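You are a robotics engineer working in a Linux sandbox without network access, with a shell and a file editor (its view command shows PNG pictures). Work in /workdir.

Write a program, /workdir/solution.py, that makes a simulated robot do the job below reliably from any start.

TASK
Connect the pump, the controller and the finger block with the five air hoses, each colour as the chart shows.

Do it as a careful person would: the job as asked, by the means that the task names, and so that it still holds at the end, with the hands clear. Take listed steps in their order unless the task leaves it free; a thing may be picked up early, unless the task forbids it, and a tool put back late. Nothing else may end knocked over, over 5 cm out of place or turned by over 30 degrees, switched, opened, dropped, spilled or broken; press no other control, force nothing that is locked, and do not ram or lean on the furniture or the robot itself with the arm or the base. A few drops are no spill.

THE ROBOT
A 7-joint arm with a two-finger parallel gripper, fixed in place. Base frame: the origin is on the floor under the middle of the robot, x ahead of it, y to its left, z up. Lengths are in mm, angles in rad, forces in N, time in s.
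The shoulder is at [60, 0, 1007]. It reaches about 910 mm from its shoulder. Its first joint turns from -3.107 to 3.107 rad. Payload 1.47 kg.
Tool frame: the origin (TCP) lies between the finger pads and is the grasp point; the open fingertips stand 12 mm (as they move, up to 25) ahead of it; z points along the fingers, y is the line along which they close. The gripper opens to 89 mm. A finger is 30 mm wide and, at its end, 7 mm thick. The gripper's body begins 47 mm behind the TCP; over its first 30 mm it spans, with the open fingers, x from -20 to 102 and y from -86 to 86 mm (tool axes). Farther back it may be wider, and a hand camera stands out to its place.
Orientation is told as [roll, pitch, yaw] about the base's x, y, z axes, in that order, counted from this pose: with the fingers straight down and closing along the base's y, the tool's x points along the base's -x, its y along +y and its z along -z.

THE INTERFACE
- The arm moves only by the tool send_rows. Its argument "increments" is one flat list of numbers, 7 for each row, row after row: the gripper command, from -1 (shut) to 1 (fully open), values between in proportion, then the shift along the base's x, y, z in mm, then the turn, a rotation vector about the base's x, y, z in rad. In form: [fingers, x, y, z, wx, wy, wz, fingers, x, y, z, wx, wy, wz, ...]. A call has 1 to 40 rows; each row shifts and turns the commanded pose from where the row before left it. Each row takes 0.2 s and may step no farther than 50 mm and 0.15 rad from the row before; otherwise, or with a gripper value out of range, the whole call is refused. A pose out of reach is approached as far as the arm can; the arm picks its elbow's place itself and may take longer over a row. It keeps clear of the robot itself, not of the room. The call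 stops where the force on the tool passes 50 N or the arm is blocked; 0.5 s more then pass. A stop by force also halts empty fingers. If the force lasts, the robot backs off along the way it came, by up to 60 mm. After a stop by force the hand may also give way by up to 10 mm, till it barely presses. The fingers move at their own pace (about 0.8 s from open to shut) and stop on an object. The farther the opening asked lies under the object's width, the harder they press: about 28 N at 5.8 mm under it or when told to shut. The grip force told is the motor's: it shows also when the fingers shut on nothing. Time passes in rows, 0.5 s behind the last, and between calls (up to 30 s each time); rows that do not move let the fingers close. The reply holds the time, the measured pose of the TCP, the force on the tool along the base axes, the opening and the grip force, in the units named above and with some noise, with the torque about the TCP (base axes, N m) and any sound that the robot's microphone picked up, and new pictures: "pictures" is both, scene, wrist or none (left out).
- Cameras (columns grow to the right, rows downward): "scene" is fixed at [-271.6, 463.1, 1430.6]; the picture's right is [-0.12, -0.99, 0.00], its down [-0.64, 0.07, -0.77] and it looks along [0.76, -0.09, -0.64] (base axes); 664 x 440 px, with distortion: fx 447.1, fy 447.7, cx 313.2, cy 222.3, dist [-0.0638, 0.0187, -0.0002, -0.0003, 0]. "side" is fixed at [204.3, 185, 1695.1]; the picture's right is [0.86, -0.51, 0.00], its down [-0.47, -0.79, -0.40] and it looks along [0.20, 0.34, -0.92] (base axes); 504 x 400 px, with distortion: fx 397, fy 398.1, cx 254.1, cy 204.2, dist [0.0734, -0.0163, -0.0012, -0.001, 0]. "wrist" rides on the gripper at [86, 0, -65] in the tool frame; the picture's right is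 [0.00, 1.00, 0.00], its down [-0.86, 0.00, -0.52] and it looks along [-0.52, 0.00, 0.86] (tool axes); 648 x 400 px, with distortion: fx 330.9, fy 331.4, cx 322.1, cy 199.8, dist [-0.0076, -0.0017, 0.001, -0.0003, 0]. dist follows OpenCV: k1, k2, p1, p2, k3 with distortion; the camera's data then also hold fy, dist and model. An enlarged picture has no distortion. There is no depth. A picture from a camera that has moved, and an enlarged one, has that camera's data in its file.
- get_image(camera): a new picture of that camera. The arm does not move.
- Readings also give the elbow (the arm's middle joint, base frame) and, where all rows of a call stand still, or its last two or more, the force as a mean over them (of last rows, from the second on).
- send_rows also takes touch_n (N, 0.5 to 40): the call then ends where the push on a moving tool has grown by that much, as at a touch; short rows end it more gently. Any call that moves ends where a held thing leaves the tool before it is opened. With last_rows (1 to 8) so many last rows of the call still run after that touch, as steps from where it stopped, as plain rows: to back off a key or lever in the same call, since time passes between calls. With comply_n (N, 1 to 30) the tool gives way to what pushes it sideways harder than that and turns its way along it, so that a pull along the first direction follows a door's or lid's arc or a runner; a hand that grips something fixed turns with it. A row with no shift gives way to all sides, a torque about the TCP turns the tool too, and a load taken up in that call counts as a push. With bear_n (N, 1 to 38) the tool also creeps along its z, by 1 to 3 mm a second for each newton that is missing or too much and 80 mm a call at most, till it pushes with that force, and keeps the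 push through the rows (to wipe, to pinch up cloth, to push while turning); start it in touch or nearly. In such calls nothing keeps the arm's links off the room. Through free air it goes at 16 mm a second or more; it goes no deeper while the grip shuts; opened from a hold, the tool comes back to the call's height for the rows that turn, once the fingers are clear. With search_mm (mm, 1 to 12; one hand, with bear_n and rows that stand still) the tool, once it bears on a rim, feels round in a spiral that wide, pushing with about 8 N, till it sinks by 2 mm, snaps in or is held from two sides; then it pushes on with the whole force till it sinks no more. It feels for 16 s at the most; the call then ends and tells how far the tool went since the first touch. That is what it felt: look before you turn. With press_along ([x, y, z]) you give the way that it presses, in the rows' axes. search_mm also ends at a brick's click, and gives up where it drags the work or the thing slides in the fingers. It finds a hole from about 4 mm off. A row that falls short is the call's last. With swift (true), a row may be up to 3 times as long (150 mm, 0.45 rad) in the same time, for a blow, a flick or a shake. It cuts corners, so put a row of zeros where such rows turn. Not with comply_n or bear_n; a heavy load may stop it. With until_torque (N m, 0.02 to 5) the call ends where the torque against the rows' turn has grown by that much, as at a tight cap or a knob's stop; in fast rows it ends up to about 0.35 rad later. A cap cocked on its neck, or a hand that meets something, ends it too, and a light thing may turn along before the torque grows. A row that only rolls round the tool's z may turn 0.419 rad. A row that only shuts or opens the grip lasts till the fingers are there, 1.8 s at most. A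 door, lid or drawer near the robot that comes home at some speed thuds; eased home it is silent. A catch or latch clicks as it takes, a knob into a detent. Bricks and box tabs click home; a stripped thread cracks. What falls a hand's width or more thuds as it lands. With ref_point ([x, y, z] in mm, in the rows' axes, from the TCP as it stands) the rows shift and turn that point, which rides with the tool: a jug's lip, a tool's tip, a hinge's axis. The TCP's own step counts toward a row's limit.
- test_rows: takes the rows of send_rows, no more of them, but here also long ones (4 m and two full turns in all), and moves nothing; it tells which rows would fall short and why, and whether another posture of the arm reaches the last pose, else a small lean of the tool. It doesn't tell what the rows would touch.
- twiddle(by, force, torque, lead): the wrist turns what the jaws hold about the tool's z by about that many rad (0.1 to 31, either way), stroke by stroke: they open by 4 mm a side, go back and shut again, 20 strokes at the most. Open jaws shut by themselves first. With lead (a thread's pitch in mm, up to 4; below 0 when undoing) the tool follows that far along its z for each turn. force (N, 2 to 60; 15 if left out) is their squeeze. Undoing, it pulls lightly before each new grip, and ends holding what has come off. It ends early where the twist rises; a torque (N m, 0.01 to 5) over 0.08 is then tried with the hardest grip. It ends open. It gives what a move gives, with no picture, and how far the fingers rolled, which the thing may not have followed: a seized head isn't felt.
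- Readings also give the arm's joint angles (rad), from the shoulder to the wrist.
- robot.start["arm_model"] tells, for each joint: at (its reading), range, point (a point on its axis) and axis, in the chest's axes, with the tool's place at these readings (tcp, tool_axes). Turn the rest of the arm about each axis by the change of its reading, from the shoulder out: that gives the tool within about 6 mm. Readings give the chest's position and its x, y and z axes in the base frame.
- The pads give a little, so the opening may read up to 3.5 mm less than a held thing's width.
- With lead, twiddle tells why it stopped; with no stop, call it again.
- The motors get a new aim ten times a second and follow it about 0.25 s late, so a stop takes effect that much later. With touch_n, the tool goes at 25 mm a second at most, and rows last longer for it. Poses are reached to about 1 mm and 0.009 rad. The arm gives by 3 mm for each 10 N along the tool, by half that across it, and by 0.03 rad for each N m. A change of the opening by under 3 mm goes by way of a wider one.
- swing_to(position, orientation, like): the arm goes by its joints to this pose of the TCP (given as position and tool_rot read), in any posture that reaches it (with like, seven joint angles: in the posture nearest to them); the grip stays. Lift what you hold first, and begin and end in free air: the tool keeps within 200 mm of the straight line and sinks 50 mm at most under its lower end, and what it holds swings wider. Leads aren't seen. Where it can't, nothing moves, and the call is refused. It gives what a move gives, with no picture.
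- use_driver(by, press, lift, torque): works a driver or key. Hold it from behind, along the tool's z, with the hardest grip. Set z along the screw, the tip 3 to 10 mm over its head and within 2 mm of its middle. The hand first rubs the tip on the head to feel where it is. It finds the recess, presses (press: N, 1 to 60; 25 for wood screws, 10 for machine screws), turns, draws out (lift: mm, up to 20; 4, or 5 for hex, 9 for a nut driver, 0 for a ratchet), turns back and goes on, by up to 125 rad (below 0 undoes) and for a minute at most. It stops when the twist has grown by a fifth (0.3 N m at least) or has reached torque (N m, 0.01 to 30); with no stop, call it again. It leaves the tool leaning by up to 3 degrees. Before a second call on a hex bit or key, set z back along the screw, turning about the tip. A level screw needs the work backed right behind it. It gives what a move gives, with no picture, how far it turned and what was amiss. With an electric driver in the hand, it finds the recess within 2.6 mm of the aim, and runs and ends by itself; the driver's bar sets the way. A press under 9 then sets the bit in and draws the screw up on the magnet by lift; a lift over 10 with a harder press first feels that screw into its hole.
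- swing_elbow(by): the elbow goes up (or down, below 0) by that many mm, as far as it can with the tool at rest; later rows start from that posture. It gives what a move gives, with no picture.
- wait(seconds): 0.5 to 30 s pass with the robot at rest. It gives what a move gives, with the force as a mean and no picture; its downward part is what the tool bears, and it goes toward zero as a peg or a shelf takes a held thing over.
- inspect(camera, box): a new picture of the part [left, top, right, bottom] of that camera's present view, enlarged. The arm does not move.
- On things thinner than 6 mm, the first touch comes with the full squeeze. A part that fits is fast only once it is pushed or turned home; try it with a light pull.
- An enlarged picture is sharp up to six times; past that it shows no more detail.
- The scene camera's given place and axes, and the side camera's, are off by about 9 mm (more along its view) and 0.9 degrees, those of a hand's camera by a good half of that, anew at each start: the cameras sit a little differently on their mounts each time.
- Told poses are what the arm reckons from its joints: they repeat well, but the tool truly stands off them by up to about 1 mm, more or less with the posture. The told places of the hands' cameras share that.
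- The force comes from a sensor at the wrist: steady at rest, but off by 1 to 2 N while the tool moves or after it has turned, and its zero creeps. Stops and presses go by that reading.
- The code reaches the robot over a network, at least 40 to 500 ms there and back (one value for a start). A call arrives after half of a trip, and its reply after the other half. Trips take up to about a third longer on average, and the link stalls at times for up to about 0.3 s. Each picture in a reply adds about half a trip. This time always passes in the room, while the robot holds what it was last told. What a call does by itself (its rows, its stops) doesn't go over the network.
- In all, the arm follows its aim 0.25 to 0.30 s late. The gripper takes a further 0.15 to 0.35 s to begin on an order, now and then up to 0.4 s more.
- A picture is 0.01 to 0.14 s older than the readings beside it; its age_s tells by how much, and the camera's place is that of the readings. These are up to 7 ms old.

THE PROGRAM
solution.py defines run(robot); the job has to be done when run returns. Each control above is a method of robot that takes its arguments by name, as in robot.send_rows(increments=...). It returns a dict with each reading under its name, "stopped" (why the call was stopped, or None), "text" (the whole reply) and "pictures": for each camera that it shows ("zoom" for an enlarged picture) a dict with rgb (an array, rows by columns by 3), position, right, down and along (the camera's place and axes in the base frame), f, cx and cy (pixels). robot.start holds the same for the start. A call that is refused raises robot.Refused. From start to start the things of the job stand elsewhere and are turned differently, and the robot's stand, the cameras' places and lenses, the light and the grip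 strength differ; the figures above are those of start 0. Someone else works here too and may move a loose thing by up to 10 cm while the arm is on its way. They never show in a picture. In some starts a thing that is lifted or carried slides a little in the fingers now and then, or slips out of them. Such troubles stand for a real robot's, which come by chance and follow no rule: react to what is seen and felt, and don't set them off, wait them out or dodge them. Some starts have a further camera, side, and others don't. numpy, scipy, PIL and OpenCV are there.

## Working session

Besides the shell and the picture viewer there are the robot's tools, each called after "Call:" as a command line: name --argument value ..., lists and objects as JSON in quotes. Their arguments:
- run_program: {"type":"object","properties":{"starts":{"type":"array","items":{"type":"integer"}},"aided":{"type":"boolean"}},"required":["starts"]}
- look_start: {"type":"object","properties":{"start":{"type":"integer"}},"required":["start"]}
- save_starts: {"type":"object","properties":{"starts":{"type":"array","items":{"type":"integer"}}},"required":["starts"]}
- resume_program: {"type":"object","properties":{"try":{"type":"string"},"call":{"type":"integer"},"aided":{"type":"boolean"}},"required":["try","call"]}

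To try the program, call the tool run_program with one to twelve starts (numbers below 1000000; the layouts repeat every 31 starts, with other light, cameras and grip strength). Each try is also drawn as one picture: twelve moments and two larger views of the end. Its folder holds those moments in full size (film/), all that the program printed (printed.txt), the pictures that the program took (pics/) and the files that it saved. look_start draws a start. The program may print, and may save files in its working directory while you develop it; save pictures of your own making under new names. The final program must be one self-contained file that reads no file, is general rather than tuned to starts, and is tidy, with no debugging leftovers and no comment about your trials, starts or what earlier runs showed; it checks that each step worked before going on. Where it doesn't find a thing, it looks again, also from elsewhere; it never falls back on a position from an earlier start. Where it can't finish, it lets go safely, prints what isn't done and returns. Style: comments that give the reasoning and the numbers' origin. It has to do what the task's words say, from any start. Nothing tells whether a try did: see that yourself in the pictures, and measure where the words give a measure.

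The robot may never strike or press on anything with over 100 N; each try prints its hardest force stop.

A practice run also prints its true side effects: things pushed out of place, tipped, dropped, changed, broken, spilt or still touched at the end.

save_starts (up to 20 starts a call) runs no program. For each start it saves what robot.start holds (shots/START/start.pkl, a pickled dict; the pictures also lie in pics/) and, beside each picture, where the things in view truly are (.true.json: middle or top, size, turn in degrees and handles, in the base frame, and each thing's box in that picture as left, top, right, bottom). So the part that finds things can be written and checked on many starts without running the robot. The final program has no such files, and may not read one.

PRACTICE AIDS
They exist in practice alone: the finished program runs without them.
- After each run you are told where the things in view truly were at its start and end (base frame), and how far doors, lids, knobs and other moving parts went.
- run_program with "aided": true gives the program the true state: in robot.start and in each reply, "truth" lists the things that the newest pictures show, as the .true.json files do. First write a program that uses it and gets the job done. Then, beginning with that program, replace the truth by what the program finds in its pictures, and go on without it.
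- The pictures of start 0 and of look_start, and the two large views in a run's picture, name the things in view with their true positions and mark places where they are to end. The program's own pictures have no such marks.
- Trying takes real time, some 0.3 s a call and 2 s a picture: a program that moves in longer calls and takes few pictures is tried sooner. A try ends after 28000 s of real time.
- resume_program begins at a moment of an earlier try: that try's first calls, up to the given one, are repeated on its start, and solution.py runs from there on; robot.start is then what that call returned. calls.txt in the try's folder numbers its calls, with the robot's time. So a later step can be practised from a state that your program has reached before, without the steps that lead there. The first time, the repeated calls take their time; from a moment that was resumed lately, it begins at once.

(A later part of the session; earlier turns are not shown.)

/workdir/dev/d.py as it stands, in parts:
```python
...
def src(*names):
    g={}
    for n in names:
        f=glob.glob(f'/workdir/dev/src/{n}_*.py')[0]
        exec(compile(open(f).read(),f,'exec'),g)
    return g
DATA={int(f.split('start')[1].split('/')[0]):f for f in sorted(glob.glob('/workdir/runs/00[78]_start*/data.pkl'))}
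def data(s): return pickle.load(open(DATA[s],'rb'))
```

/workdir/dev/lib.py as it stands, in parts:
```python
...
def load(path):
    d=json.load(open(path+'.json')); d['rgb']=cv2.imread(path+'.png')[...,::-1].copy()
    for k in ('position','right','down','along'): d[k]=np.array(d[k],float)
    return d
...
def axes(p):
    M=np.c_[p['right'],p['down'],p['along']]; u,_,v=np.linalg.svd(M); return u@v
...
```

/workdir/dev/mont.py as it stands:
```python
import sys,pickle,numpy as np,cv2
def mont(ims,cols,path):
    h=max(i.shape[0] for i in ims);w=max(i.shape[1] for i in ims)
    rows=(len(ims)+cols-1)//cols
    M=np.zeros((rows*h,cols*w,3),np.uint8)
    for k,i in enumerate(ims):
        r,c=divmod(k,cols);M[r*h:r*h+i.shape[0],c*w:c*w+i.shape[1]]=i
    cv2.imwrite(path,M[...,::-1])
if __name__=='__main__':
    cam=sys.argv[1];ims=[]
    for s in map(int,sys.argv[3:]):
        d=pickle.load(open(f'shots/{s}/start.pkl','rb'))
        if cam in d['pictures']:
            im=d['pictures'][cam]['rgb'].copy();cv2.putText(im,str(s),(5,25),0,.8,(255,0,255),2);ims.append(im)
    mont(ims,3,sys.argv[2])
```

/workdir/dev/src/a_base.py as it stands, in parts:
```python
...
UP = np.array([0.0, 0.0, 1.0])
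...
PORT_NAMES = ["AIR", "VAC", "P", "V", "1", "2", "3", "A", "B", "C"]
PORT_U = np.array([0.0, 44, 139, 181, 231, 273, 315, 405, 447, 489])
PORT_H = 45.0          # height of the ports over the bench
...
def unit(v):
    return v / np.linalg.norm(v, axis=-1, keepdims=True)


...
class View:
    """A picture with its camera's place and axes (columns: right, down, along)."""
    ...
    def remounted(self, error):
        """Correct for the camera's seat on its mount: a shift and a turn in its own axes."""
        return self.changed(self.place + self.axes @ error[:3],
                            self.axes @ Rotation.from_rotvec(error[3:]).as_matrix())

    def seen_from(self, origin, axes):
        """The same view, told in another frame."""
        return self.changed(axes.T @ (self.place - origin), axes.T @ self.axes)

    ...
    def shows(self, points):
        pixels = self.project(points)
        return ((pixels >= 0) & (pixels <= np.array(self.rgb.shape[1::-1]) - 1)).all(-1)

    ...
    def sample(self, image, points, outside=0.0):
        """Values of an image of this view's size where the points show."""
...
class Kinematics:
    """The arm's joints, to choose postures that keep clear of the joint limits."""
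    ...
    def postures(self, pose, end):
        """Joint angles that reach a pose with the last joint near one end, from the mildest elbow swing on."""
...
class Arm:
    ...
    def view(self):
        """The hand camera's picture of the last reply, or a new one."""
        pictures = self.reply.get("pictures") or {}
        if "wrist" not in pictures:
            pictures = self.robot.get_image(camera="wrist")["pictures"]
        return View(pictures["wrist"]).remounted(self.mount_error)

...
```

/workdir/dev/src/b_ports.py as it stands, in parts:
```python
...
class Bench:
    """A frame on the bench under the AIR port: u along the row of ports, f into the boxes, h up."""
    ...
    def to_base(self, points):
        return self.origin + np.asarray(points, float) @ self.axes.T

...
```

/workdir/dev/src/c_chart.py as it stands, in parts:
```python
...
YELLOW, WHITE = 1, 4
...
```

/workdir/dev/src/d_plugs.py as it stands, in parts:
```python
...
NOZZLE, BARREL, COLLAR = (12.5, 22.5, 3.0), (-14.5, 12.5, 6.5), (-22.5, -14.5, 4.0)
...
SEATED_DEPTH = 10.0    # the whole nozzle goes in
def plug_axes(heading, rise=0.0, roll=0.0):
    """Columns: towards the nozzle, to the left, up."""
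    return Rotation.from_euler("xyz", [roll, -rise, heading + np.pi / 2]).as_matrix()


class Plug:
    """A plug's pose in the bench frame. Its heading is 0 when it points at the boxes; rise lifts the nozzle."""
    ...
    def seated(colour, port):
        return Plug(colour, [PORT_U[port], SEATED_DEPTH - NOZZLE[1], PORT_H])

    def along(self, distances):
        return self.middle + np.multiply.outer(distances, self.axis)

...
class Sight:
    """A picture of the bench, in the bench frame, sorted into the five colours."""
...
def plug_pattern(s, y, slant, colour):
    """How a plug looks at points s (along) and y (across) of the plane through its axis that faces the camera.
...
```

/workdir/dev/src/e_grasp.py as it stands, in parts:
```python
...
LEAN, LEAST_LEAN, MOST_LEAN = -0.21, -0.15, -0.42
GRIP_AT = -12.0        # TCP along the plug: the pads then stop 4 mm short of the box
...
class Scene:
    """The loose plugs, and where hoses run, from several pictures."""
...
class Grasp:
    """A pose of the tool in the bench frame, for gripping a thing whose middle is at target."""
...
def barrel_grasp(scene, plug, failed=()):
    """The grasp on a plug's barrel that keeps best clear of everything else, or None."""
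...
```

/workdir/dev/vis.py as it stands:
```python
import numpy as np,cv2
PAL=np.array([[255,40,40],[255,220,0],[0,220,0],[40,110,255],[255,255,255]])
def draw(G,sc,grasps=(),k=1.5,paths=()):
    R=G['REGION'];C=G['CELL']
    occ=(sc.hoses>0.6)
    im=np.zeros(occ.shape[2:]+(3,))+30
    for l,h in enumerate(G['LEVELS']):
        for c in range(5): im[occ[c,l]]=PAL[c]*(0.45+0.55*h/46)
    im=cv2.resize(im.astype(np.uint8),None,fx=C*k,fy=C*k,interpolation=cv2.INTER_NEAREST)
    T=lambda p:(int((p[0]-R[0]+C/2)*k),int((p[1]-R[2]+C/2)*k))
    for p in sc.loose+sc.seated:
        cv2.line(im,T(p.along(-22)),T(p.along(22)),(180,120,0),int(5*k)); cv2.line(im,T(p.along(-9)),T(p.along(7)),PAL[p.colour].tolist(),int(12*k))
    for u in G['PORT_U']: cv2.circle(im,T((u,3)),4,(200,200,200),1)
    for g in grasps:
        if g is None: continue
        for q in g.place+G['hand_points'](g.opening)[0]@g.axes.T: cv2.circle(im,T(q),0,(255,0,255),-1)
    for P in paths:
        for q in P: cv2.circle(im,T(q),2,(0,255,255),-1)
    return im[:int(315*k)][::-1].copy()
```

```bash
cd /workdir; cat dev/src/d_plugs.py dev/src/y_dev.py
```

```text
# ---------------------------------------------------------------- the plugs, as seen from above

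# A plug's parts along its axis, counted from its middle: (rear end, front end, radius).
NOZZLE, BARREL, COLLAR = (12.5, 22.5, 3.0), (-14.5, 12.5, 6.5), (-22.5, -14.5, 4.0)
HOSE_RADIUS = 2.5
SEATED_DEPTH = 10.0    # the whole nozzle goes in


def plug_axes(heading, rise=0.0, roll=0.0):
    """Columns: towards the nozzle, to the left, up."""
    return Rotation.from_euler("xyz", [roll, -rise, heading + np.pi / 2]).as_matrix()


class Plug:
    """A plug's pose in the bench frame. Its heading is 0 when it points at the boxes; rise lifts the nozzle."""

    def __init__(self, colour, middle, heading=0.0, rise=0.0, score=0.0):
        self.colour, self.middle, self.score = colour, np.array(middle, float), score
        self.heading, self.rise = heading, rise
        self.axes = plug_axes(heading, rise)
        self.axis = self.axes[:, 0]

    @staticmethod
    def seated(colour, port):
        return Plug(colour, [PORT_U[port], SEATED_DEPTH - NOZZLE[1], PORT_H])

    def along(self, distances):
        return self.middle + np.multiply.outer(distances, self.axis)

    def distance(self, points):
        """How far points are from the plug's surface."""
        offset = points - self.middle
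        s = offset @ self.axis
        radial = np.linalg.norm(offset - s[..., None] * self.axis, axis=-1)
        return np.min([np.hypot(np.maximum(radial - radius, 0), np.maximum(np.maximum(rear - s, s - front), 0))
                       for rear, front, radius in (NOZZLE, BARREL, COLLAR)], axis=0)


class Sight:
    """A picture of the bench, in the bench frame, sorted into the five colours."""

    def __init__(self, view, bench):
        self.view = view = view.seen_from(bench.origin, bench.axes)
        rows, columns = view.rgb.shape[:2]
        ground = view.on_level(np.mgrid[:columns:8, :rows:8].T.reshape(-1, 2), 0)
        on_bench = (ground[:, 1] < 0) & (np.abs(ground[:, 0] - PORT_U.mean()) < 320)
        grey = np.median(view.rgb[::8, ::8].reshape(-1, 3)[on_bench | ~on_bench.any()], axis=0)
        balanced = cv2.GaussianBlur((view.rgb / np.maximum(grey, 1)).astype(np.float32), (0, 0), 0.6)
        colours = colour_maps(balanced)
        coloured = colours.max(2)

        # The boxes and the black fingers hide the bench.
        face = np.r_[np.linspace([-40, 2, 0], [PORT_U[-1] + 40, 2, 0], 12),
                     np.linspace([PORT_U[-1] + 40, 2, BOX_H], [-40, 2, BOX_H], 12)]
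        black = ((balanced.max(2) < 0.4) & (coloured < 0.5)).astype(np.float32)
        self.unhidden = 1 - cv2.morphologyEx(black, cv2.MORPH_OPEN, np.ones((15, 15)))
        self.open = cv2.fillPoly(self.unhidden.copy(), [view.project(face).astype(np.int32)], 0)

        # White is what is lighter than the bench around it, however unevenly that is lit. The
        # bench's light is a mean over about 18 mm that gives outliers less and less weight.
        light = balanced.min(2)
        small, plain = (cv2.resize(x, None, fx=0.25, fy=0.25, interpolation=cv2.INTER_AREA)
                        for x in (light, self.open * (coloured < 0.3)))
        blur, weight = 0.25 * 18 * view.focal[0] / view.place[2], plain
        for _ in range(4):
            around = cv2.GaussianBlur(small * weight, (0, 0), blur) / (cv2.GaussianBlur(weight, (0, 0), blur) + 1e-6)
            weight = plain / (1 + ((small / (around + 1e-3) - 1) / 0.05) ** 2)
        white = np.clip((light / (cv2.resize(around, (columns, rows)) + 1e-3) - 1.04) / 0.14, 0, 1) * (1 - coloured)
        self.colours = np.dstack([colours, white]).astype(np.float32)

    def outline(self, plug, margin):
        """A mask of the pixels that a plug covers."""
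        mask = np.zeros(self.open.shape, np.uint8)
        ring = np.array([plug.axes @ [0, np.cos(a), np.sin(a)] for a in np.arange(12) * np.pi / 6])
        for rear, front, radius in (NOZZLE, BARREL, COLLAR):
            rims = plug.along([rear - margin, front + margin])[:, None] + (radius + margin) * ring
            cv2.fillConvexPoly(mask, cv2.convexHull(self.view.project(rims.reshape(-1, 3)).round().astype(np.int32)), 1)
        return mask > 0

    def layers(self, colour, known=()):
        """What tells of one colour's plugs: that colour, brass, and whether the pixel counts.

        Pixels that a known plug explains count no longer.
        """
        counts = self.open.copy()
        for plug in known:
            counts[self.outline(plug, 1.0)] = 0
        return np.dstack([self.colours[..., colour] * counts, self.colours[..., YELLOW] * counts, counts])


def plug_pattern(s, y, slant, colour):
    """How a plug looks at points s (along) and y (across) of the plane through its axis that faces the camera.

    slant is the cotangent of the angle between its axis and the way to the camera. The result weighs
    the layers of a Sight so that a perfect match sums up to 1 and a bare bench to less than 0.
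    """
    def covers(rear, front, radius):
        bulge = abs(slant) * np.sqrt(np.maximum(radius ** 2 - y ** 2, 0))
        return (np.abs(y) < radius) & (s > rear - bulge) & (s < front + bulge)

    barrel, nozzle, collar = covers(*BARREL), covers(*NOZZLE), covers(*COLLAR)
    hose = covers(COLLAR[0] - 12, COLLAR[0], HOSE_RADIUS) & ~collar
    brass = (nozzle & (~barrel | (slant > 0))) | (collar & (~barrel | (slant < 0)))
    own = barrel & ~brass | hose
    around = (np.abs(y) < BARREL[2] + 3) & (s > COLLAR[0] - 12) & (s < NOZZLE[1] + 4) & ~own & ~brass
    # Neighbours may lie close by, so colour outside the plug counts only half against it.
    if colour == YELLOW:
        own, brass = own | brass, np.zeros_like(brass)
    weights = np.stack([2.0 * own - 1.0 * around - 1.0 * brass, 4.0 * brass, -1.0 * own - 2.0 * brass], -1)
    if colour != YELLOW:
        weights[..., 1] -= 0.5 * around + 1.0 * own
    return (weights / (own.sum() + 2.0 * brass.sum())).astype(np.float32)


def fit_plug(plug, sights, layers, height_known=False):
    """Climb from a rough pose to the one that matches the pictures best."""
    s, y = (grid.ravel() for grid in np.mgrid[-34:28:1.0, -9:9.1:1.0])
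    seeing = []
    for sight, layer in zip(sights, layers):
        sight_line = unit(sight.view.place - plug.middle)
        seen = sight.view.sample(layer, plug.along(np.linspace(-20, 20, 9)))[:, 2].mean()
        if seen > 0.3 and sight_line[2] > 0.55:
            slant = sight_line @ plug.axis / np.linalg.norm(np.cross(sight_line, plug.axis))
            seeing.append((sight.view, layer, sight_line, plug_pattern(s, y, slant, plug.colour)))
    if not seeing:
        return Plug(plug.colour, plug.middle, plug.heading, plug.rise, -1.0)

    def match(pose):
        axis = heading_vector(pose[3] + np.pi / 2, pose[4])
        scores = [np.sum(view.sample(layer, pose[:3] + np.outer(s, axis) + np.outer(y, unit(np.cross(axis, line))))
                         * weights) for view, layer, line, weights in seeing]
        # Unless the pictures say otherwise, it lies flat on the bench.
        return np.mean(scores) - 0.002 * (pose[2] - BARREL[2]) - 1.5 * pose[4] ** 2

    pose = np.r_[plug.middle, plug.heading, plug.rise]
    best = match(pose)
    stereo = len(seeing) > 1 and not height_known
    for size in (2.0, 1.0, 0.5, 0.25):
        for _ in range(8):
            axis, before = heading_vector(pose[3] + np.pi / 2), best
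            moves = [np.r_[axis, 0, 0], np.r_[np.cross(axis, UP), 0, 0], np.r_[0, 0, 0, 0.06, 0]]
            if stereo:
                line = np.mean([line / line[2] for _, _, line, _ in seeing], axis=0)
                moves += [np.r_[line, 0, 0], np.r_[0, 0, 0, 0, 0.06]]
            for move, sign in itertools.product(moves, (size, -size)):
                trial = pose + sign * move
                trial[2] = max(trial[2], BARREL[2] + 13 * abs(trial[4]))
                score = match(trial)
                if score > best:
                    pose, best = trial, score
            if best == before:
                break
    return Plug(plug.colour, pose[:3], wrap(pose[3]), pose[4], best)


def depth_in_port(sights, colour, port):
    """How deep a plug of this colour sits in a port, or None if none does."""
    s, y = (grid.ravel() for grid in np.mgrid[-34:8:1.0, -9:9.1:1.0])    # the front end may be hidden
    depths, scores = np.arange(0, SEATED_DEPTH + 3.1, 0.5), []
    plug = Plug.seated(colour, port)
    for sight in sights:
        line = unit(sight.view.place - plug.middle)
        if line[2] > 0.55 and sight.view.shows(plug.along([-35, 10])).all():
            layer = np.dstack([sight.colours[..., colour], sight.colours[..., YELLOW], np.ones_like(sight.open)])
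            weights = plug_pattern(s, y, line[1] / np.hypot(line[0], line[2]), colour)
            points = plug.along(np.add.outer(depths - SEATED_DEPTH, s)) + np.outer(y, unit(np.cross(plug.axis, line)))
            scores.append((sight.view.sample(layer * sight.unhidden[..., None], points) * weights).sum((1, 2)))
    scores = np.median(scores, axis=0) if scores else np.zeros(1)
    return depths[scores.argmax()] if scores.max() > 0.2 else None


def find_plugs(sights, colour, count, known, region):
    """Up to so many loose plugs of a colour within a region (u and f from, to), the best match first."""
    cell, half = 2.0, 18
    u, f = np.meshgrid(np.arange(*region[:2], cell), np.arange(*region[2:], cell))
    x, y = np.meshgrid(*[np.arange(-half, half + 1) * cell] * 2)
    headings = np.arange(-np.pi, np.pi, np.pi / 12)
    patterns = [plug_pattern(y * np.cos(a) - x * np.sin(a), x * np.cos(a) + y * np.sin(a), 0.3, colour) for a in headings]
    found = []
    while len(found) < count:
        layers = [sight.layers(colour, [*known, *found]) for sight in sights]
        rough = []
        for height in (7.0, 16.0):    # on the bench, or on top of another plug
            plan = sum(sight.view.sample(layer, np.dstack([u, f, np.full_like(u, height)]))
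                       for sight, layer in zip(sights, layers))
            plan = cv2.copyMakeBorder(plan / np.maximum(plan[..., 2:], 1), *[half] * 4, cv2.BORDER_CONSTANT)
            for heading, pattern in zip(headings, patterns):
                _, score, _, (column, row) = cv2.minMaxLoc(cv2.matchTemplate(plan, pattern, cv2.TM_CCORR))
                rough.append(Plug(colour, [u[row, column], f[row, column], height], heading, 0.0, score))
        tried = []
        for plug in sorted(rough, key=lambda plug: -plug.score):
            if len(tried) < 3 and all(np.linalg.norm(plug.along(15) - other.along(15)) > 14 for other in tried):
                tried.append(plug)
        best = max((fit_plug(plug, sights, layers) for plug in tried), key=lambda plug: plug.score)
        if best.score < 0.2:
            break
        found.append(best)
    return found


import sys, os, pickle, time
sys.path.insert(0, '/workdir/dev')
import vis
np.set_printoptions(suppress=True, linewidth=200, legacy='1.25') if int(np.__version__[0]) > 1 else np.set_printoptions(suppress=True, linewidth=200)
_n = [0]; _calls = [0, 0.0]; _t0 = time.time(); _scenes = []
def log(*a):
    with open('log.txt', 'a') as f: print('[%d %.0f %.0f]' % (_calls[0], _calls[1], time.time() - _t0), *a, file=f)
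def _plain(v):
    if isinstance(v, (View, Bench, Plug, Grasp)): return dict(v.__dict__)
    return v
def keep(name, **k):
    _n[0] += 1
    if name == 'scene':
        sc = k['scene']
        _scenes.append(vis.draw(globals(), sc, k['grasps'], 0.85, k.get('paths', ())))
        cv2.putText(_scenes[-1], str(_calls[0]), (3, 20), 0, .6, (255, 0, 255), 1)
        from mont import mont
        mont(_scenes, 3, 'scenes.png')
        k = dict(views=[s.view.__dict__ for s in sc.sights], call=_calls[0])
    pickle.dump({a: _plain(v) for a, v in k.items()}, open('%s%03d.pkl' % (name, _calls[0]), 'wb'))
class _Cap(Exception): pass
class _Robot:
    def __init__(s, r): s._r = r; s.start = r.start; s.Refused = r.Refused
    def __getattr__(s, name):
        def call(**k):
            _calls[0] += 1
            if os.path.exists('/workdir/dev/stop') or time.time() - _t0 > float(open('/workdir/dev/cap.txt').read()): raise _Cap()
            r = getattr(s._r, name)(**k)
            _calls[1] = r.get('time', _calls[1])
            if name == 'swing_to': log('swing', np.round(k['like'], 2))
            with open('replies.txt', 'a') as f:
                print(_calls[0], name, len(k.get('increments', [])) // 7, {a: v for a, v in k.items() if a != 'increments'}, [r.get(a) for a in ('time', 'position', 'tool_rot', 'force', 'width', 'joint angles', 'heard', 'stopped')], file=f)
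            if r.get('stopped') and 'as much as was asked' not in r['stopped']: log('STOP', r['stopped'])
            if 'short' in r.get('text', '') or 'reach' in r.get('text', ''): log('TEXT', r['text'].split('\n')[-1][:200])
            if r.get('heard') and r['heard'] != 'snap': log('HEARD', r['heard'])
            return r
        return call
_run = run
def run(robot):
    if robot.start.get('time', 0) > 1:
        import glob
        src = open('/workdir/dev/resume.txt').read().strip()
        c = pickle.load(open(sorted(glob.glob('/workdir/' + src + '/cal*.pkl'))[0], 'rb'))
        init = Job.__init__
        def init2(self, r):
            init(self, r); self.bench = Bench(c['bench']['origin'], c['bench']['heading']); self.arm.mount_error = c['mount']; self.chart = c['chart']; self.clicked = set(eval(open('/workdir/dev/clicked.txt').read()))
        Job.__init__ = init2
        if os.path.exists('/workdir/dev/hook.py'): exec(open('/workdir/dev/hook.py').read(), globals())
    try: _run(_Robot(robot))
    except _Cap: print('dev cap')
    log('end')
```

```bash
cd /workdir/dev; cat d.py t11.py vis.py; cat src/b_ports.py | sed -n 1,200p | grep -n "class Bench" -A22; cat src/f_hand.py
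```

```text
import sys,pickle,glob,os
sys.path.insert(0,'/workdir/dev')
import numpy as np,cv2
from mont import mont
from lay import plugs,ang
def src(*names):
    g={}
    for n in names:
        f=glob.glob(f'/workdir/dev/src/{n}_*.py')[0]
        exec(compile(open(f).read(),f,'exec'),g)
    return g
DATA={int(f.split('start')[1].split('/')[0]):f for f in sorted(glob.glob('/workdir/runs/00[78]_start*/data.pkl'))}
def data(s): return pickle.load(open(DATA[s],'rb'))
from d import *
G=src('a','b','c','d','e','f'); globals().update(G)
np.set_printoptions(precision=2,suppress=True,linewidth=170)
def V(d):
    v=View.__new__(View); v.__dict__.update(d); return v
def over(v,mid,ax,im,col):
    E=np.r_[circle(BARREL[1], BARREL[2], 90, 24), circle(BARREL[0], BARREL[2], 125, 30),circle(COLLAR[1], COLLAR[2], 90, 12), circle(COLLAR[0], COLLAR[2], 125, 20),circle(NOZZLE[1],3,40,5)]
    for p in v.project(mid+E[:,0]@ax.T): cv2.circle(im,(int(p[0]*2+.5),int(p[1]*2+.5)),2,col,-1)
if __name__=='__main__':
  ims=[]
  for f in sys.argv[1:]:
    k=pickle.load(open(f,'rb')); v=V(k['view'])
    m,a,s=find_held_plug(v,k['held'],k['axes'])
    im=cv2.resize(v.rgb,None,fx=2,fy=2,interpolation=cv2.INTER_CUBIC); over(v,k['held'],k['axes'],im,(255,0,255)); over(v,m,a,im,(0,255,255))
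    ims.append(im[:,400:900]); print(f,a.T@(m-k['held']),s,k['tool'][0],v.place)
  mont(ims,4,'v/a.png')
import numpy as np,cv2
PAL=np.array([[255,40,40],[255,220,0],[0,220,0],[40,110,255],[255,255,255]])
def draw(G,sc,grasps=(),k=1.5,paths=()):
    R=G['REGION'];C=G['CELL']
    occ=(sc.hoses>0.6)
    im=np.zeros(occ.shape[2:]+(3,))+30
    for l,h in enumerate(G['LEVELS']):
        for c in range(5): im[occ[c,l]]=PAL[c]*(0.45+0.55*h/46)
    im=cv2.resize(im.astype(np.uint8),None,fx=C*k,fy=C*k,interpolation=cv2.INTER_NEAREST)
    T=lambda p:(int((p[0]-R[0]+C/2)*k),int((p[1]-R[2]+C/2)*k))
    for p in sc.loose+sc.seated:
        cv2.line(im,T(p.along(-22)),T(p.along(22)),(180,120,0),int(5*k)); cv2.line(im,T(p.along(-9)),T(p.along(7)),PAL[p.colour].tolist(),int(12*k))
    for u in G['PORT_U']: cv2.circle(im,T((u,3)),4,(200,200,200),1)
    for g in grasps:
        if g is None: continue
        for q in g.place+G['hand_points'](g.opening)[0]@g.axes.T: cv2.circle(im,T(q),0,(255,0,255),-1)
    for P in paths:
        for q in P: cv2.circle(im,T(q),2,(0,255,255),-1)
    return im[:int(315*k)][::-1].copy()
29:class Bench:
30-    """A frame on the bench under the AIR port: u along the row of ports, f into the boxes, h up."""
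31-
32-    def __init__(self, origin, heading):
33-        self.origin, self.heading = np.array(origin, float), float(heading)
34-        self.axes = Rotation.from_euler("z", heading - np.pi / 2).as_matrix()
35-
36-    def to_base(self, points):
37-        return self.origin + np.asarray(points, float) @ self.axes.T
38-
39-    def from_base(self, points):
40-        return (np.asarray(points, float) - self.origin) @ self.axes
41-
42-    def ports(self):
43-        return self.to_base(np.c_[PORT_U, np.zeros(10), np.full(10, PORT_H)])
44-
45-
46-def match_rings(view, rings, points, pixels):
47-    """Pairs (index of a point, its ring) for the points that show within so many pixels of a ring."""
48-    if not len(rings):
49-        return []
50-    gaps = np.linalg.norm(view.project(points)[:, None] - rings, axis=2)
51-    return [(i, rings[row.argmin()]) for i, row in enumerate(gaps) if row.min() < pixels]


# ---------------------------------------------------------------- the held plug and its port, close up

def circle(at, radius, span, count):
    """Points and tangents of an arc round the x axis, span to either side of its top."""
    angles = np.radians(np.linspace(-span, span, count))
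    return np.array([[(at, radius * np.sin(a), radius * np.cos(a)), (0, np.cos(a), -np.sin(a))] for a in angles])


def fit_edges(view, place, axes, edges, ranges, spread):
    """Lay a model's edges on those of a picture. Gives its place, its axes and the match (0 to 1).

    The model may shift along the line of sight, to the left and up in the picture, tilt and turn.
    ranges are the values of these five to try first; spread is how far each is expected to be off.
    """
    line = unit(place - view.place)
    left = unit(axes[:, 1] - line * (line @ axes[:, 1]))
    shifts = np.array([line, left, np.cross(line, left)])
    points = edges[:, 0] @ axes.T
    tangents = unit(view.project(place + points + 0.1 * edges[:, 1] @ axes.T) - view.project(place + points))
    scale = view.focal[0] / np.linalg.norm(place - view.place)    # pixels a mm

    def matches(slopes, changes):
        turns = Rotation.from_rotvec(changes[:, 3:] @ axes[:, 1:].T).as_matrix()
        slope = view.sample(slopes, (place + changes[:, :3] @ shifts)[:, None] + points @ turns.transpose(0, 2, 1))
        across = slope[..., :3] * tangents[:, 1:] - slope[..., 3:] * tangents[:, :1]
        return np.tanh(np.linalg.norm(across, axis=-1)).mean(1) - 0.01 * ((changes / spread) ** 2).sum(1)

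    changes = np.array(list(itertools.product(*ranges)), float)
    steps = np.array(list(itertools.product(*[(-1, 0, 1) if len(tried) > 1 else (0,) for tried in ranges])))
    for blur in (0.35, 0.18, 0.1):    # mm
        image = cv2.GaussianBlur(np.sqrt(view.rgb.astype(np.float32)), (0, 0), blur * scale)
        slopes = np.dstack(np.gradient(image, axis=(1, 0))) * np.float32(blur * scale)
        scores = np.concatenate([matches(slopes, part) for part in np.array_split(changes, len(changes) // 3000 + 1)])
        best = changes[scores.argmax()]
        for size in (1.0, 1.0, 1.0, 0.5, 0.5, 0.5, 0.25, 0.25):
            changes = best + steps * size * blur * np.array([4, 1, 1, 0.08, 0.05])
            scores = matches(slopes, changes)
            best = changes[scores.argmax()]
    return place + best[:3] @ shifts, Rotation.from_rotvec(best[3:] @ axes[:, 1:].T).as_matrix() @ axes, scores.max()


def find_held_plug(view, middle, axes):
    """The pose of the plug between the fingers, from where it is expected.

    The camera sees it from behind: the rims of the collar and the barrel.
    The rims' sizes give its distance, the space between them its tilt.
    """
    sides = [[(s, side * COLLAR[2], 0), (1, 0, 0)] for side in (-1, 1) for s in np.linspace(COLLAR[0] + 1, COLLAR[1], 5)]
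    # The barrel's ends are chamfered by 0.8 mm, the collar's by 0.3 mm.
    edges = np.r_[circle(BARREL[1] - 0.8, BARREL[2], 70, 24), circle(BARREL[0], BARREL[2] - 0.8, 125, 36),
                  circle(COLLAR[1], COLLAR[2], 70, 12), circle(COLLAR[0], COLLAR[2] - 0.3, 120, 24), sides]
    edges[:, 0, 0] -= BARREL[0]    # tilting about the barrel's rear end keeps the fit's values apart
    ranges = (np.arange(-9, 10, 3), np.arange(-1.5, 2, 0.75), np.arange(-7, 7.1, 0.5), np.arange(-0.39, 0.4, 0.03), (-0.01, 0.01))
    rear, axes, match = fit_edges(view, middle + BARREL[0] * axes[:, 0], axes, edges, ranges, [6, 2, 5, 0.25, 0.03])
    return rear - BARREL[0] * axes[:, 0], axes, match


def find_port(view, port):
    """The middle of a port in the bench frame, from the rims of its hole and of its ring."""
    edges = np.r_[circle(0, 3.5, 174, 30), circle(0, 9.0, 45, 12)]
    across = np.arange(-4, 4.1, 0.4)
    place, _, match = fit_edges(view, np.array([PORT_U[port], 0, PORT_H]), plug_axes(0.0), edges,
                                ((0,), across, across, (0,), (0,)), [1, 2, 2, 1, 1])
    return place + (place - view.place) * place[1] / (view.place[1] - place[1]), match
```

```bash
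cd /workdir/dev; cat > sc.py <<'EOF'
from d import *
G=src('a','b','c','d','e','f'); globals().update(G)
np.set_printoptions(precision=2,suppress=True,linewidth=170)
def V(d):
    v=View.__new__(View); v.__dict__.update(d); return v
ID=Bench([0,0,0],np.pi/2)
def sights_of(run,n):
    k=pickle.load(open(glob.glob(f'/workdir/runs/{run}*/scene{n:03d}.pkl')[0],'rb'))
    return [Sight(V(v),ID) for v in k['views']]
def chart_of(run):
    return pickle.load(open(sorted(glob.glob(f'/workdir/runs/{run}*/cal*.pkl'))[0],'rb'))['chart']
EOF
cat > t14.py <<'EOF'
from sc import *
ch=chart_of('010')
for n in (170,191,212):
  S=sights_of('010',n)
  for port in range(10):
    colour=ch[port]
    s, y = (grid.ravel() for grid in np.mgrid[-34:8:1.0, -9:9.1:1.0])
    depths = np.arange(0, SEATED_DEPTH + 3.1, 0.5); out=[]
    plug = Plug.seated(colour, port)
    for sight in S:
        line = unit(sight.view.place - plug.middle)
        if line[2] > 0.55 and sight.view.shows(plug.along([-35, 10])).all():
            layer = np.dstack([sight.colours[..., colour], sight.colours[..., YELLOW], np.ones_like(sight.open)])
            weights = plug_pattern(s, y, line[1] / np.hypot(line[0], line[2]), colour)
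            points = plug.along(np.add.outer(depths - SEATED_DEPTH, s)) + np.outer(y, unit(np.cross(plug.axis, line)))
            sc=(sight.view.sample(layer * sight.unhidden[..., None], points) * weights).sum((1, 2))
            out.append('%.2f(%.2f)'%(sc.max(), sight.view.sample(sight.unhidden,plug.along(np.linspace(-30,5,12))).mean()))
    print(n,PORT_NAMES[port],out)
  if n==170: mont([s.view.rgb for s in S],3,'v/a.png')
EOF
python t14.py
```

```text
170 AIR ['-1.00(1.00)', '-0.97(1.00)', '-1.00(1.00)', '-0.50(0.66)']
170 VAC ['-1.00(1.00)', '-1.00(1.00)', '-1.00(1.00)', '0.00(0.00)']
170 P ['0.49(1.00)', '0.00(0.00)', '0.43(1.00)', '0.49(1.00)', '0.43(1.00)']
170 V ['-1.00(1.00)', '-1.00(1.00)', '-1.00(1.00)', '-1.00(1.00)']
170 1 ['-0.06(0.11)', '-0.88(1.00)', '-0.03(0.06)', '-0.74(1.00)']
170 2 ['0.54(1.00)', '0.00(0.00)', '0.34(1.00)', '0.49(1.00)']
170 3 ['0.17(1.00)', '0.31(1.00)', '0.51(1.00)', '0.62(1.00)']
170 A ['0.00(0.00)', '0.41(1.00)', '0.00(0.00)']
170 B ['0.31(1.00)', '0.25(1.00)', '0.00(0.00)']
170 C ['0.34(1.00)', '0.31(1.00)', '0.47(1.00)']
191 AIR ['-1.00(1.00)', '-1.00(1.00)', '-1.00(1.00)']
191 VAC ['-0.63(0.75)', '-1.00(1.00)', '-1.00(1.00)']
191 P ['0.53(1.00)', '0.54(1.00)', '0.57(1.00)', '0.63(1.00)']
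191 V ['0.66(0.91)', '0.81(1.00)', '0.88(1.00)']
191 1 ['-0.73(1.00)', '-0.81(1.00)', '-0.80(1.00)', '-0.86(1.00)']
191 2 ['0.67(1.00)', '0.64(1.00)', '0.58(1.00)', '0.61(1.00)', '0.60(1.00)']
191 3 ['0.04(0.08)', '0.49(1.00)', '0.50(1.00)', '0.34(1.00)']
191 A ['0.60(1.00)', '0.58(1.00)', '0.54(1.00)', '0.39(1.00)']
191 B ['0.58(1.00)', '0.45(0.75)', '0.57(1.00)', '0.50(1.00)']
191 C ['0.00(0.00)', '0.53(1.00)', '0.50(1.00)']
212 AIR ['-1.00(1.00)', '-1.00(1.00)', '-1.00(1.00)', '-1.00(1.00)']
212 VAC ['0.81(1.00)', '0.83(1.00)', '0.82(1.00)', '0.85(1.00)']
212 P ['0.55(1.00)', '0.52(1.00)', '0.38(1.00)', '0.55(1.00)']
212 V ['0.82(1.00)', '0.83(1.00)', '0.87(1.00)', '0.87(1.00)']
212 1 ['-0.55(1.00)', '-0.59(0.60)', '-0.81(1.00)', '-0.58(0.60)', '-0.80(1.00)']
212 2 ['0.63(1.00)', '0.52(1.00)', '0.40(1.00)', '0.57(1.00)']
212 3 ['0.64(1.00)', '0.60(1.00)', '0.41(1.00)', '0.26(1.00)']
212 A ['0.11(0.42)', '0.52(1.00)', '0.10(1.00)']
212 B ['0.49(1.00)', '0.38(1.00)', '0.42(1.00)']
212 C ['0.56(1.00)', '0.48(1.00)', '0.50(1.00)']
```

View /workdir/dev/v/a.png

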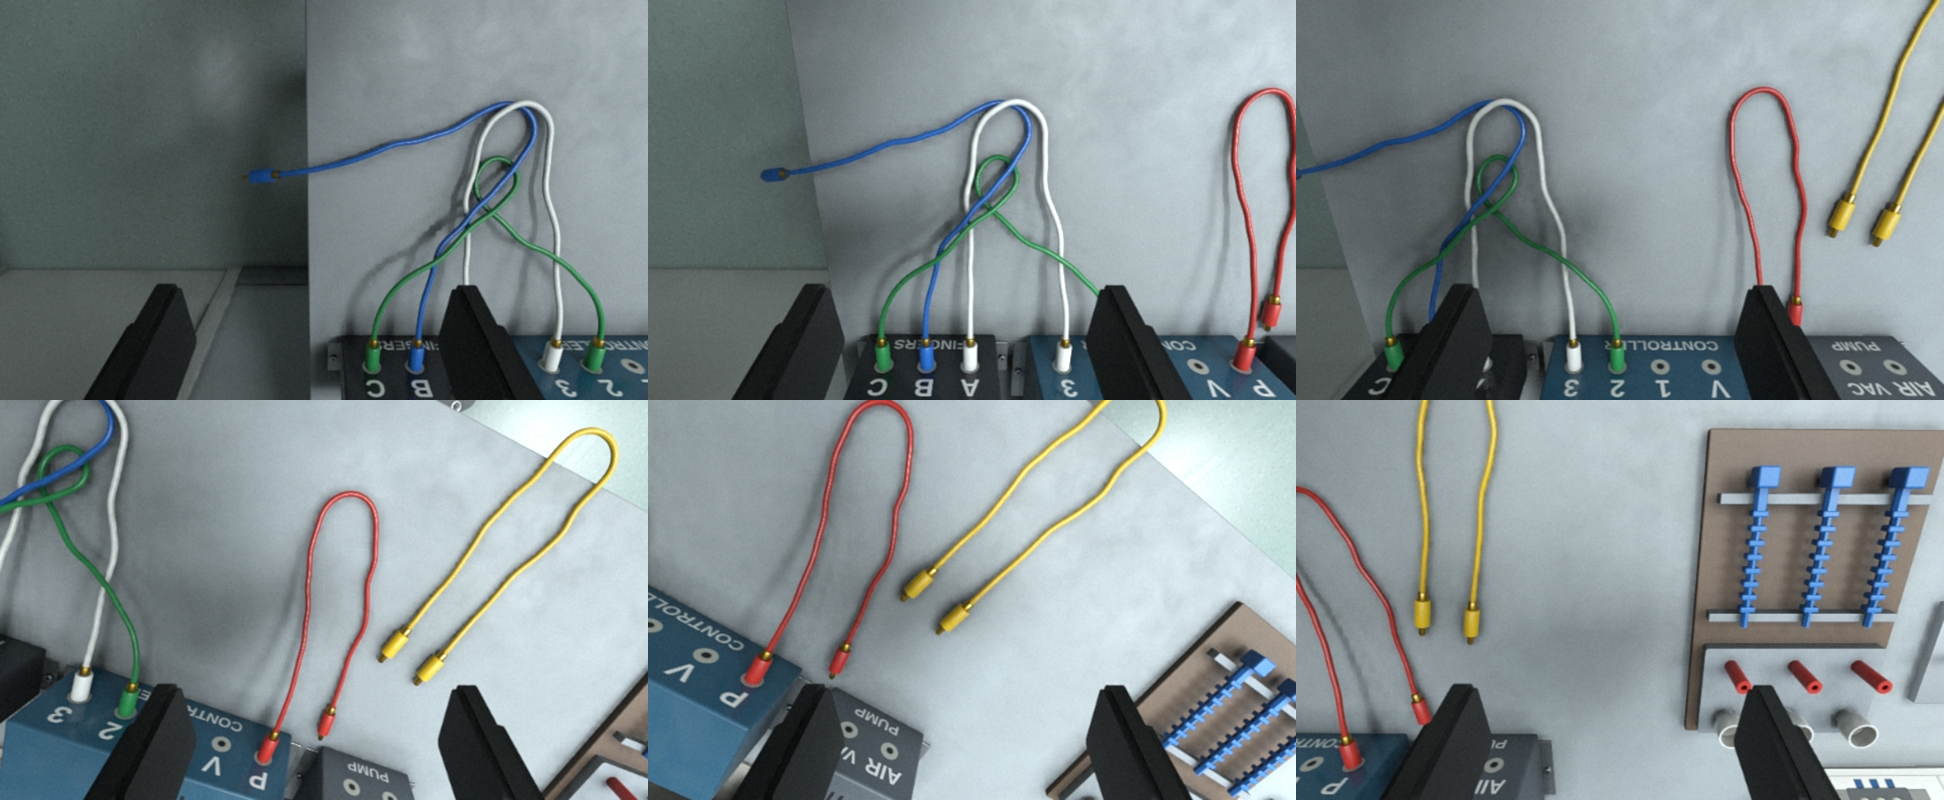

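```bash
cd /workdir/dev; sed -n 1,30p t10.py; python - <<'EOF'
from d import *
d=data(37); print(type(d), d.keys() if hasattr(d,'keys') else len(d))
for k,v in d.items(): print(k,type(v), len(v) if hasattr(v,'__len__') else '')
EOF
```

```text
from d import *
import time,vis
G=src('a','b','c','d','e'); globals().update(G)
np.set_printoptions(precision=1,suppress=True,linewidth=170)
chart=[0, 1, 0, 1, 3, 2, 4, 4, 3, 2];ims=[]
for s in (map(int,sys.argv[1:]) if sys.argv[1:] else DATA):
    D=data(s);B=Bench(D['origin'],D['heading']);t0=time.time()
    S=[Sight(View(r['pictures']['wrist']).remounted(D['mount']),B) for r in D['sur']]
    sc=Scene(S,chart,[]);t1=time.time()
    gs=[barrel_grasp(sc,p) for p in sc.loose];t2=time.time()
    c,p,port=plan_order(sc.loose,chart,[],[g.cost if g else 3 for g in gs]);t3=time.time()
    paths=[sc.trace_hose(q) for q in sc.loose]
    dr=[best_drag(sc,q,chart,[],[]) for q,g in zip(sc.loose,gs) if g is None]
    print(s,' '.join('%s%.0f:%s'%(COLOURS[p.colour][0],p.middle[0],'%.2f'%g.cost if g else '--') for p,g in zip(sc.loose,gs)),'| %.2f'%c,COLOURS[p.colour],round(p.middle[0]),PORT_NAMES[port],np.diff([t0,t1,t2,t3,time.time()]))
    print('    ',[d and (round(d[0].cost,2),d[1][:2]) for d in dr])
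    ims.append(vis.draw(G,sc,[d[0] for d in dr if d],1.15,paths+[d[2].along(np.arange(-22,23,3.)) for d in dr if d]))
mont(ims,2,'v/a.png')
<class 'dict'> dict_keys(['cal', 'sur', 'fing', 'start', 'origin', 'heading', 'mount'])
cal <class 'list'> 6
sur <class 'list'> 3
fing <class 'dict'> 16
start <class 'dict'> 15
origin <class 'numpy.ndarray'> 3
heading <class 'float'> 
mount <class 'numpy.ndarray'> 6
```

```bash
cd /workdir/dev; cat > t15.py <<'EOF'
from d import *
G=src('a','b'); globals().update(G)
ims=[]
u,f=np.meshgrid(np.arange(-350,700,2.),np.arange(40,-480,-2.))
P=np.dstack([u,f,0*u])
for s in DATA:
    D=data(s);B=Bench(D['origin'],D['heading'])
    acc=np.zeros(u.shape+(3,));w=np.zeros(u.shape)
    for r in D['sur']:
        v=View(r['pictures']['wrist']).remounted(D['mount']).seen_from(B.origin,B.axes)
        im=v.sample(v.rgb.astype(np.float32),P); ok=v.shows(P)&(im.max(2)>35)
        ww=ok/(1e-3+(np.abs(u-v.place[0])/100))**4
        acc+=im*ww[...,None]; w+=ww
    im=(acc/(w[...,None]+1e-9)).astype(np.uint8).copy()
    x=(570+350)//2; cv2.line(im,(x,0),(x,300),(255,0,255),1); y=(40+330)//2; cv2.line(im,(0,y),(600,y),(255,0,255),1)
    cv2.putText(im,str(s),(3,20),0,.6,(255,0,255),2)
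    ims.append(im)
mont(ims,3,'v/a.png')
EOF
python t15.py
```

```text
(no output)
```

View /workdir/dev/v/a.png

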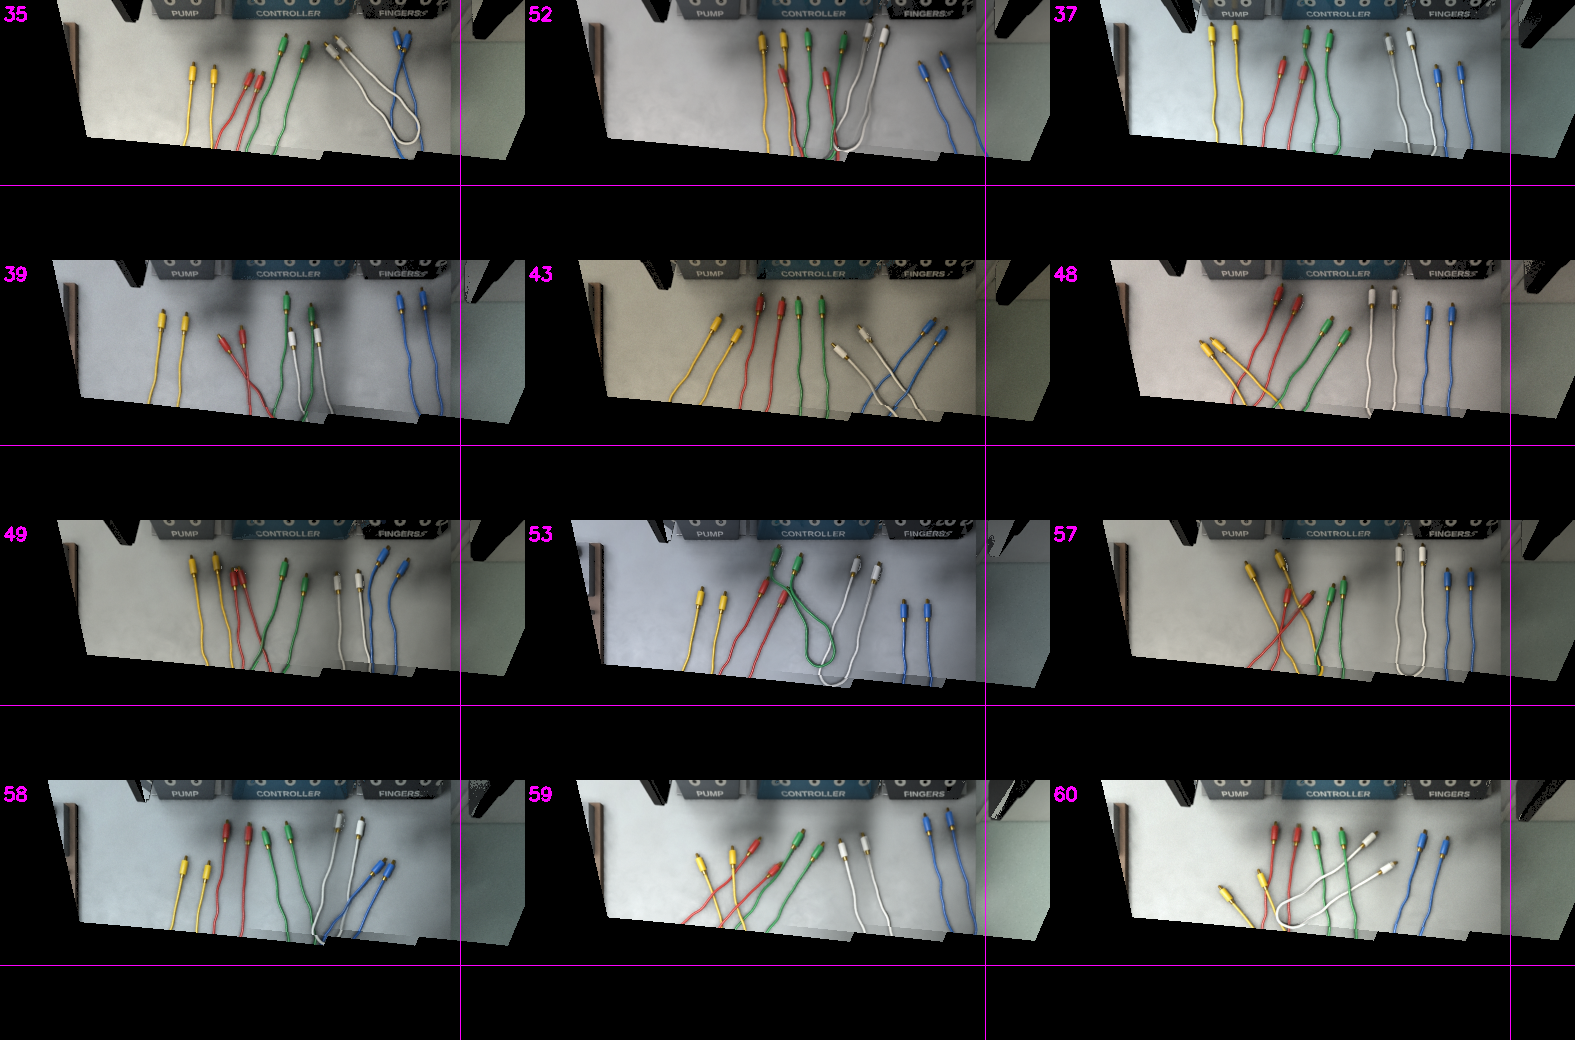

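```bash
cd /workdir/dev; cat > t16.py <<'EOF'
from sc import *
D=data(58); K=Kinematics(D['start']); B=Bench(D['origin'],D['heading'])
S=sights_of('010',50); ch=chart_of('010'); sc=Scene(S,ch,[2])
p=[p for p in sc.loose if p.colour==3 and p.middle[0]>480][0]; g=barrel_grasp(sc,p); print(p.middle,p.heading)
def pp(port,depth):
    l=Grasp(np.array([PORT_U[port], depth - NOZZLE[1], BARREL[2]]), plug_axes(0.0), LEAN, GRIP_AT, 0, 22); return l.place+(PORT_H-BARREL[2])*UP,l.axes
for name,(a,b) in dict(high=(np.r_[g.place[:2],200],g.axes),h140=(np.r_[g.place[:2],140],g.axes),g=(g.place,g.axes),before=pp(8,-22),seat=pp(8,10)).items():
    for end in (-1,1):
        f=K.postures((B.to_base(a),B.axes@b),end); print(name,end,len(f),f[0] if f else None, f[-1] if f else None)
print(K.range.T)
EOF
python t16.py
```

```text
[ 501.85 -208.49    6.5 ] -0.8753981633974472
high -1 15 [ 0.13  0.09  0.    2.08 -0.07  0.77 -2.88] [-1.15  0.42  1.4   2.04 -0.61  0.9  -2.5 ]
high 1 0 None None
h140 -1 15 [ 0.13  0.18  0.    2.15 -0.08  0.61 -2.86] [-1.11  0.71  1.4   2.08 -1.    0.95 -2.26]
h140 1 3 [ 1.27  0.47 -1.2   2.12  0.6   0.71  2.94] [ 1.38  0.73 -1.4   2.08  0.93  0.89  2.75]
g -1 15 [ 0.12  0.43  0.    2.2  -0.14  0.32 -2.8 ] [-1.07  1.27  1.4   2.08 -1.58  1.18 -2.04]
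g 1 9 [ 0.76  0.53 -0.6   2.17  0.6   0.39  2.94] [ 1.35  1.3  -1.4   2.08  1.54  1.12  2.51]
before -1 1 [-0.6   1.32  1.4   1.58 -1.36  1.2  -2.98] [-0.6   1.32  1.4   1.58 -1.36  1.2  -2.98]
before 1 15 [ 0.31  0.64 -0.    1.68  0.16  0.64  2.55] [ 1.19  1.3  -1.4   1.58  1.49  1.32  1.97]
seat -1 0 None None
seat 1 15 [ 0.33  0.73 -0.    1.52  0.14  0.7   2.59] [ 1.12  1.34 -1.4   1.43  1.5   1.34  2.05]
[[-3.05 -2.02 -3.05 -0.05 -3.05 -1.66 -3.05]
 [ 3.05  2.06  3.05  3.16  3.05  3.11  3.05]]
```

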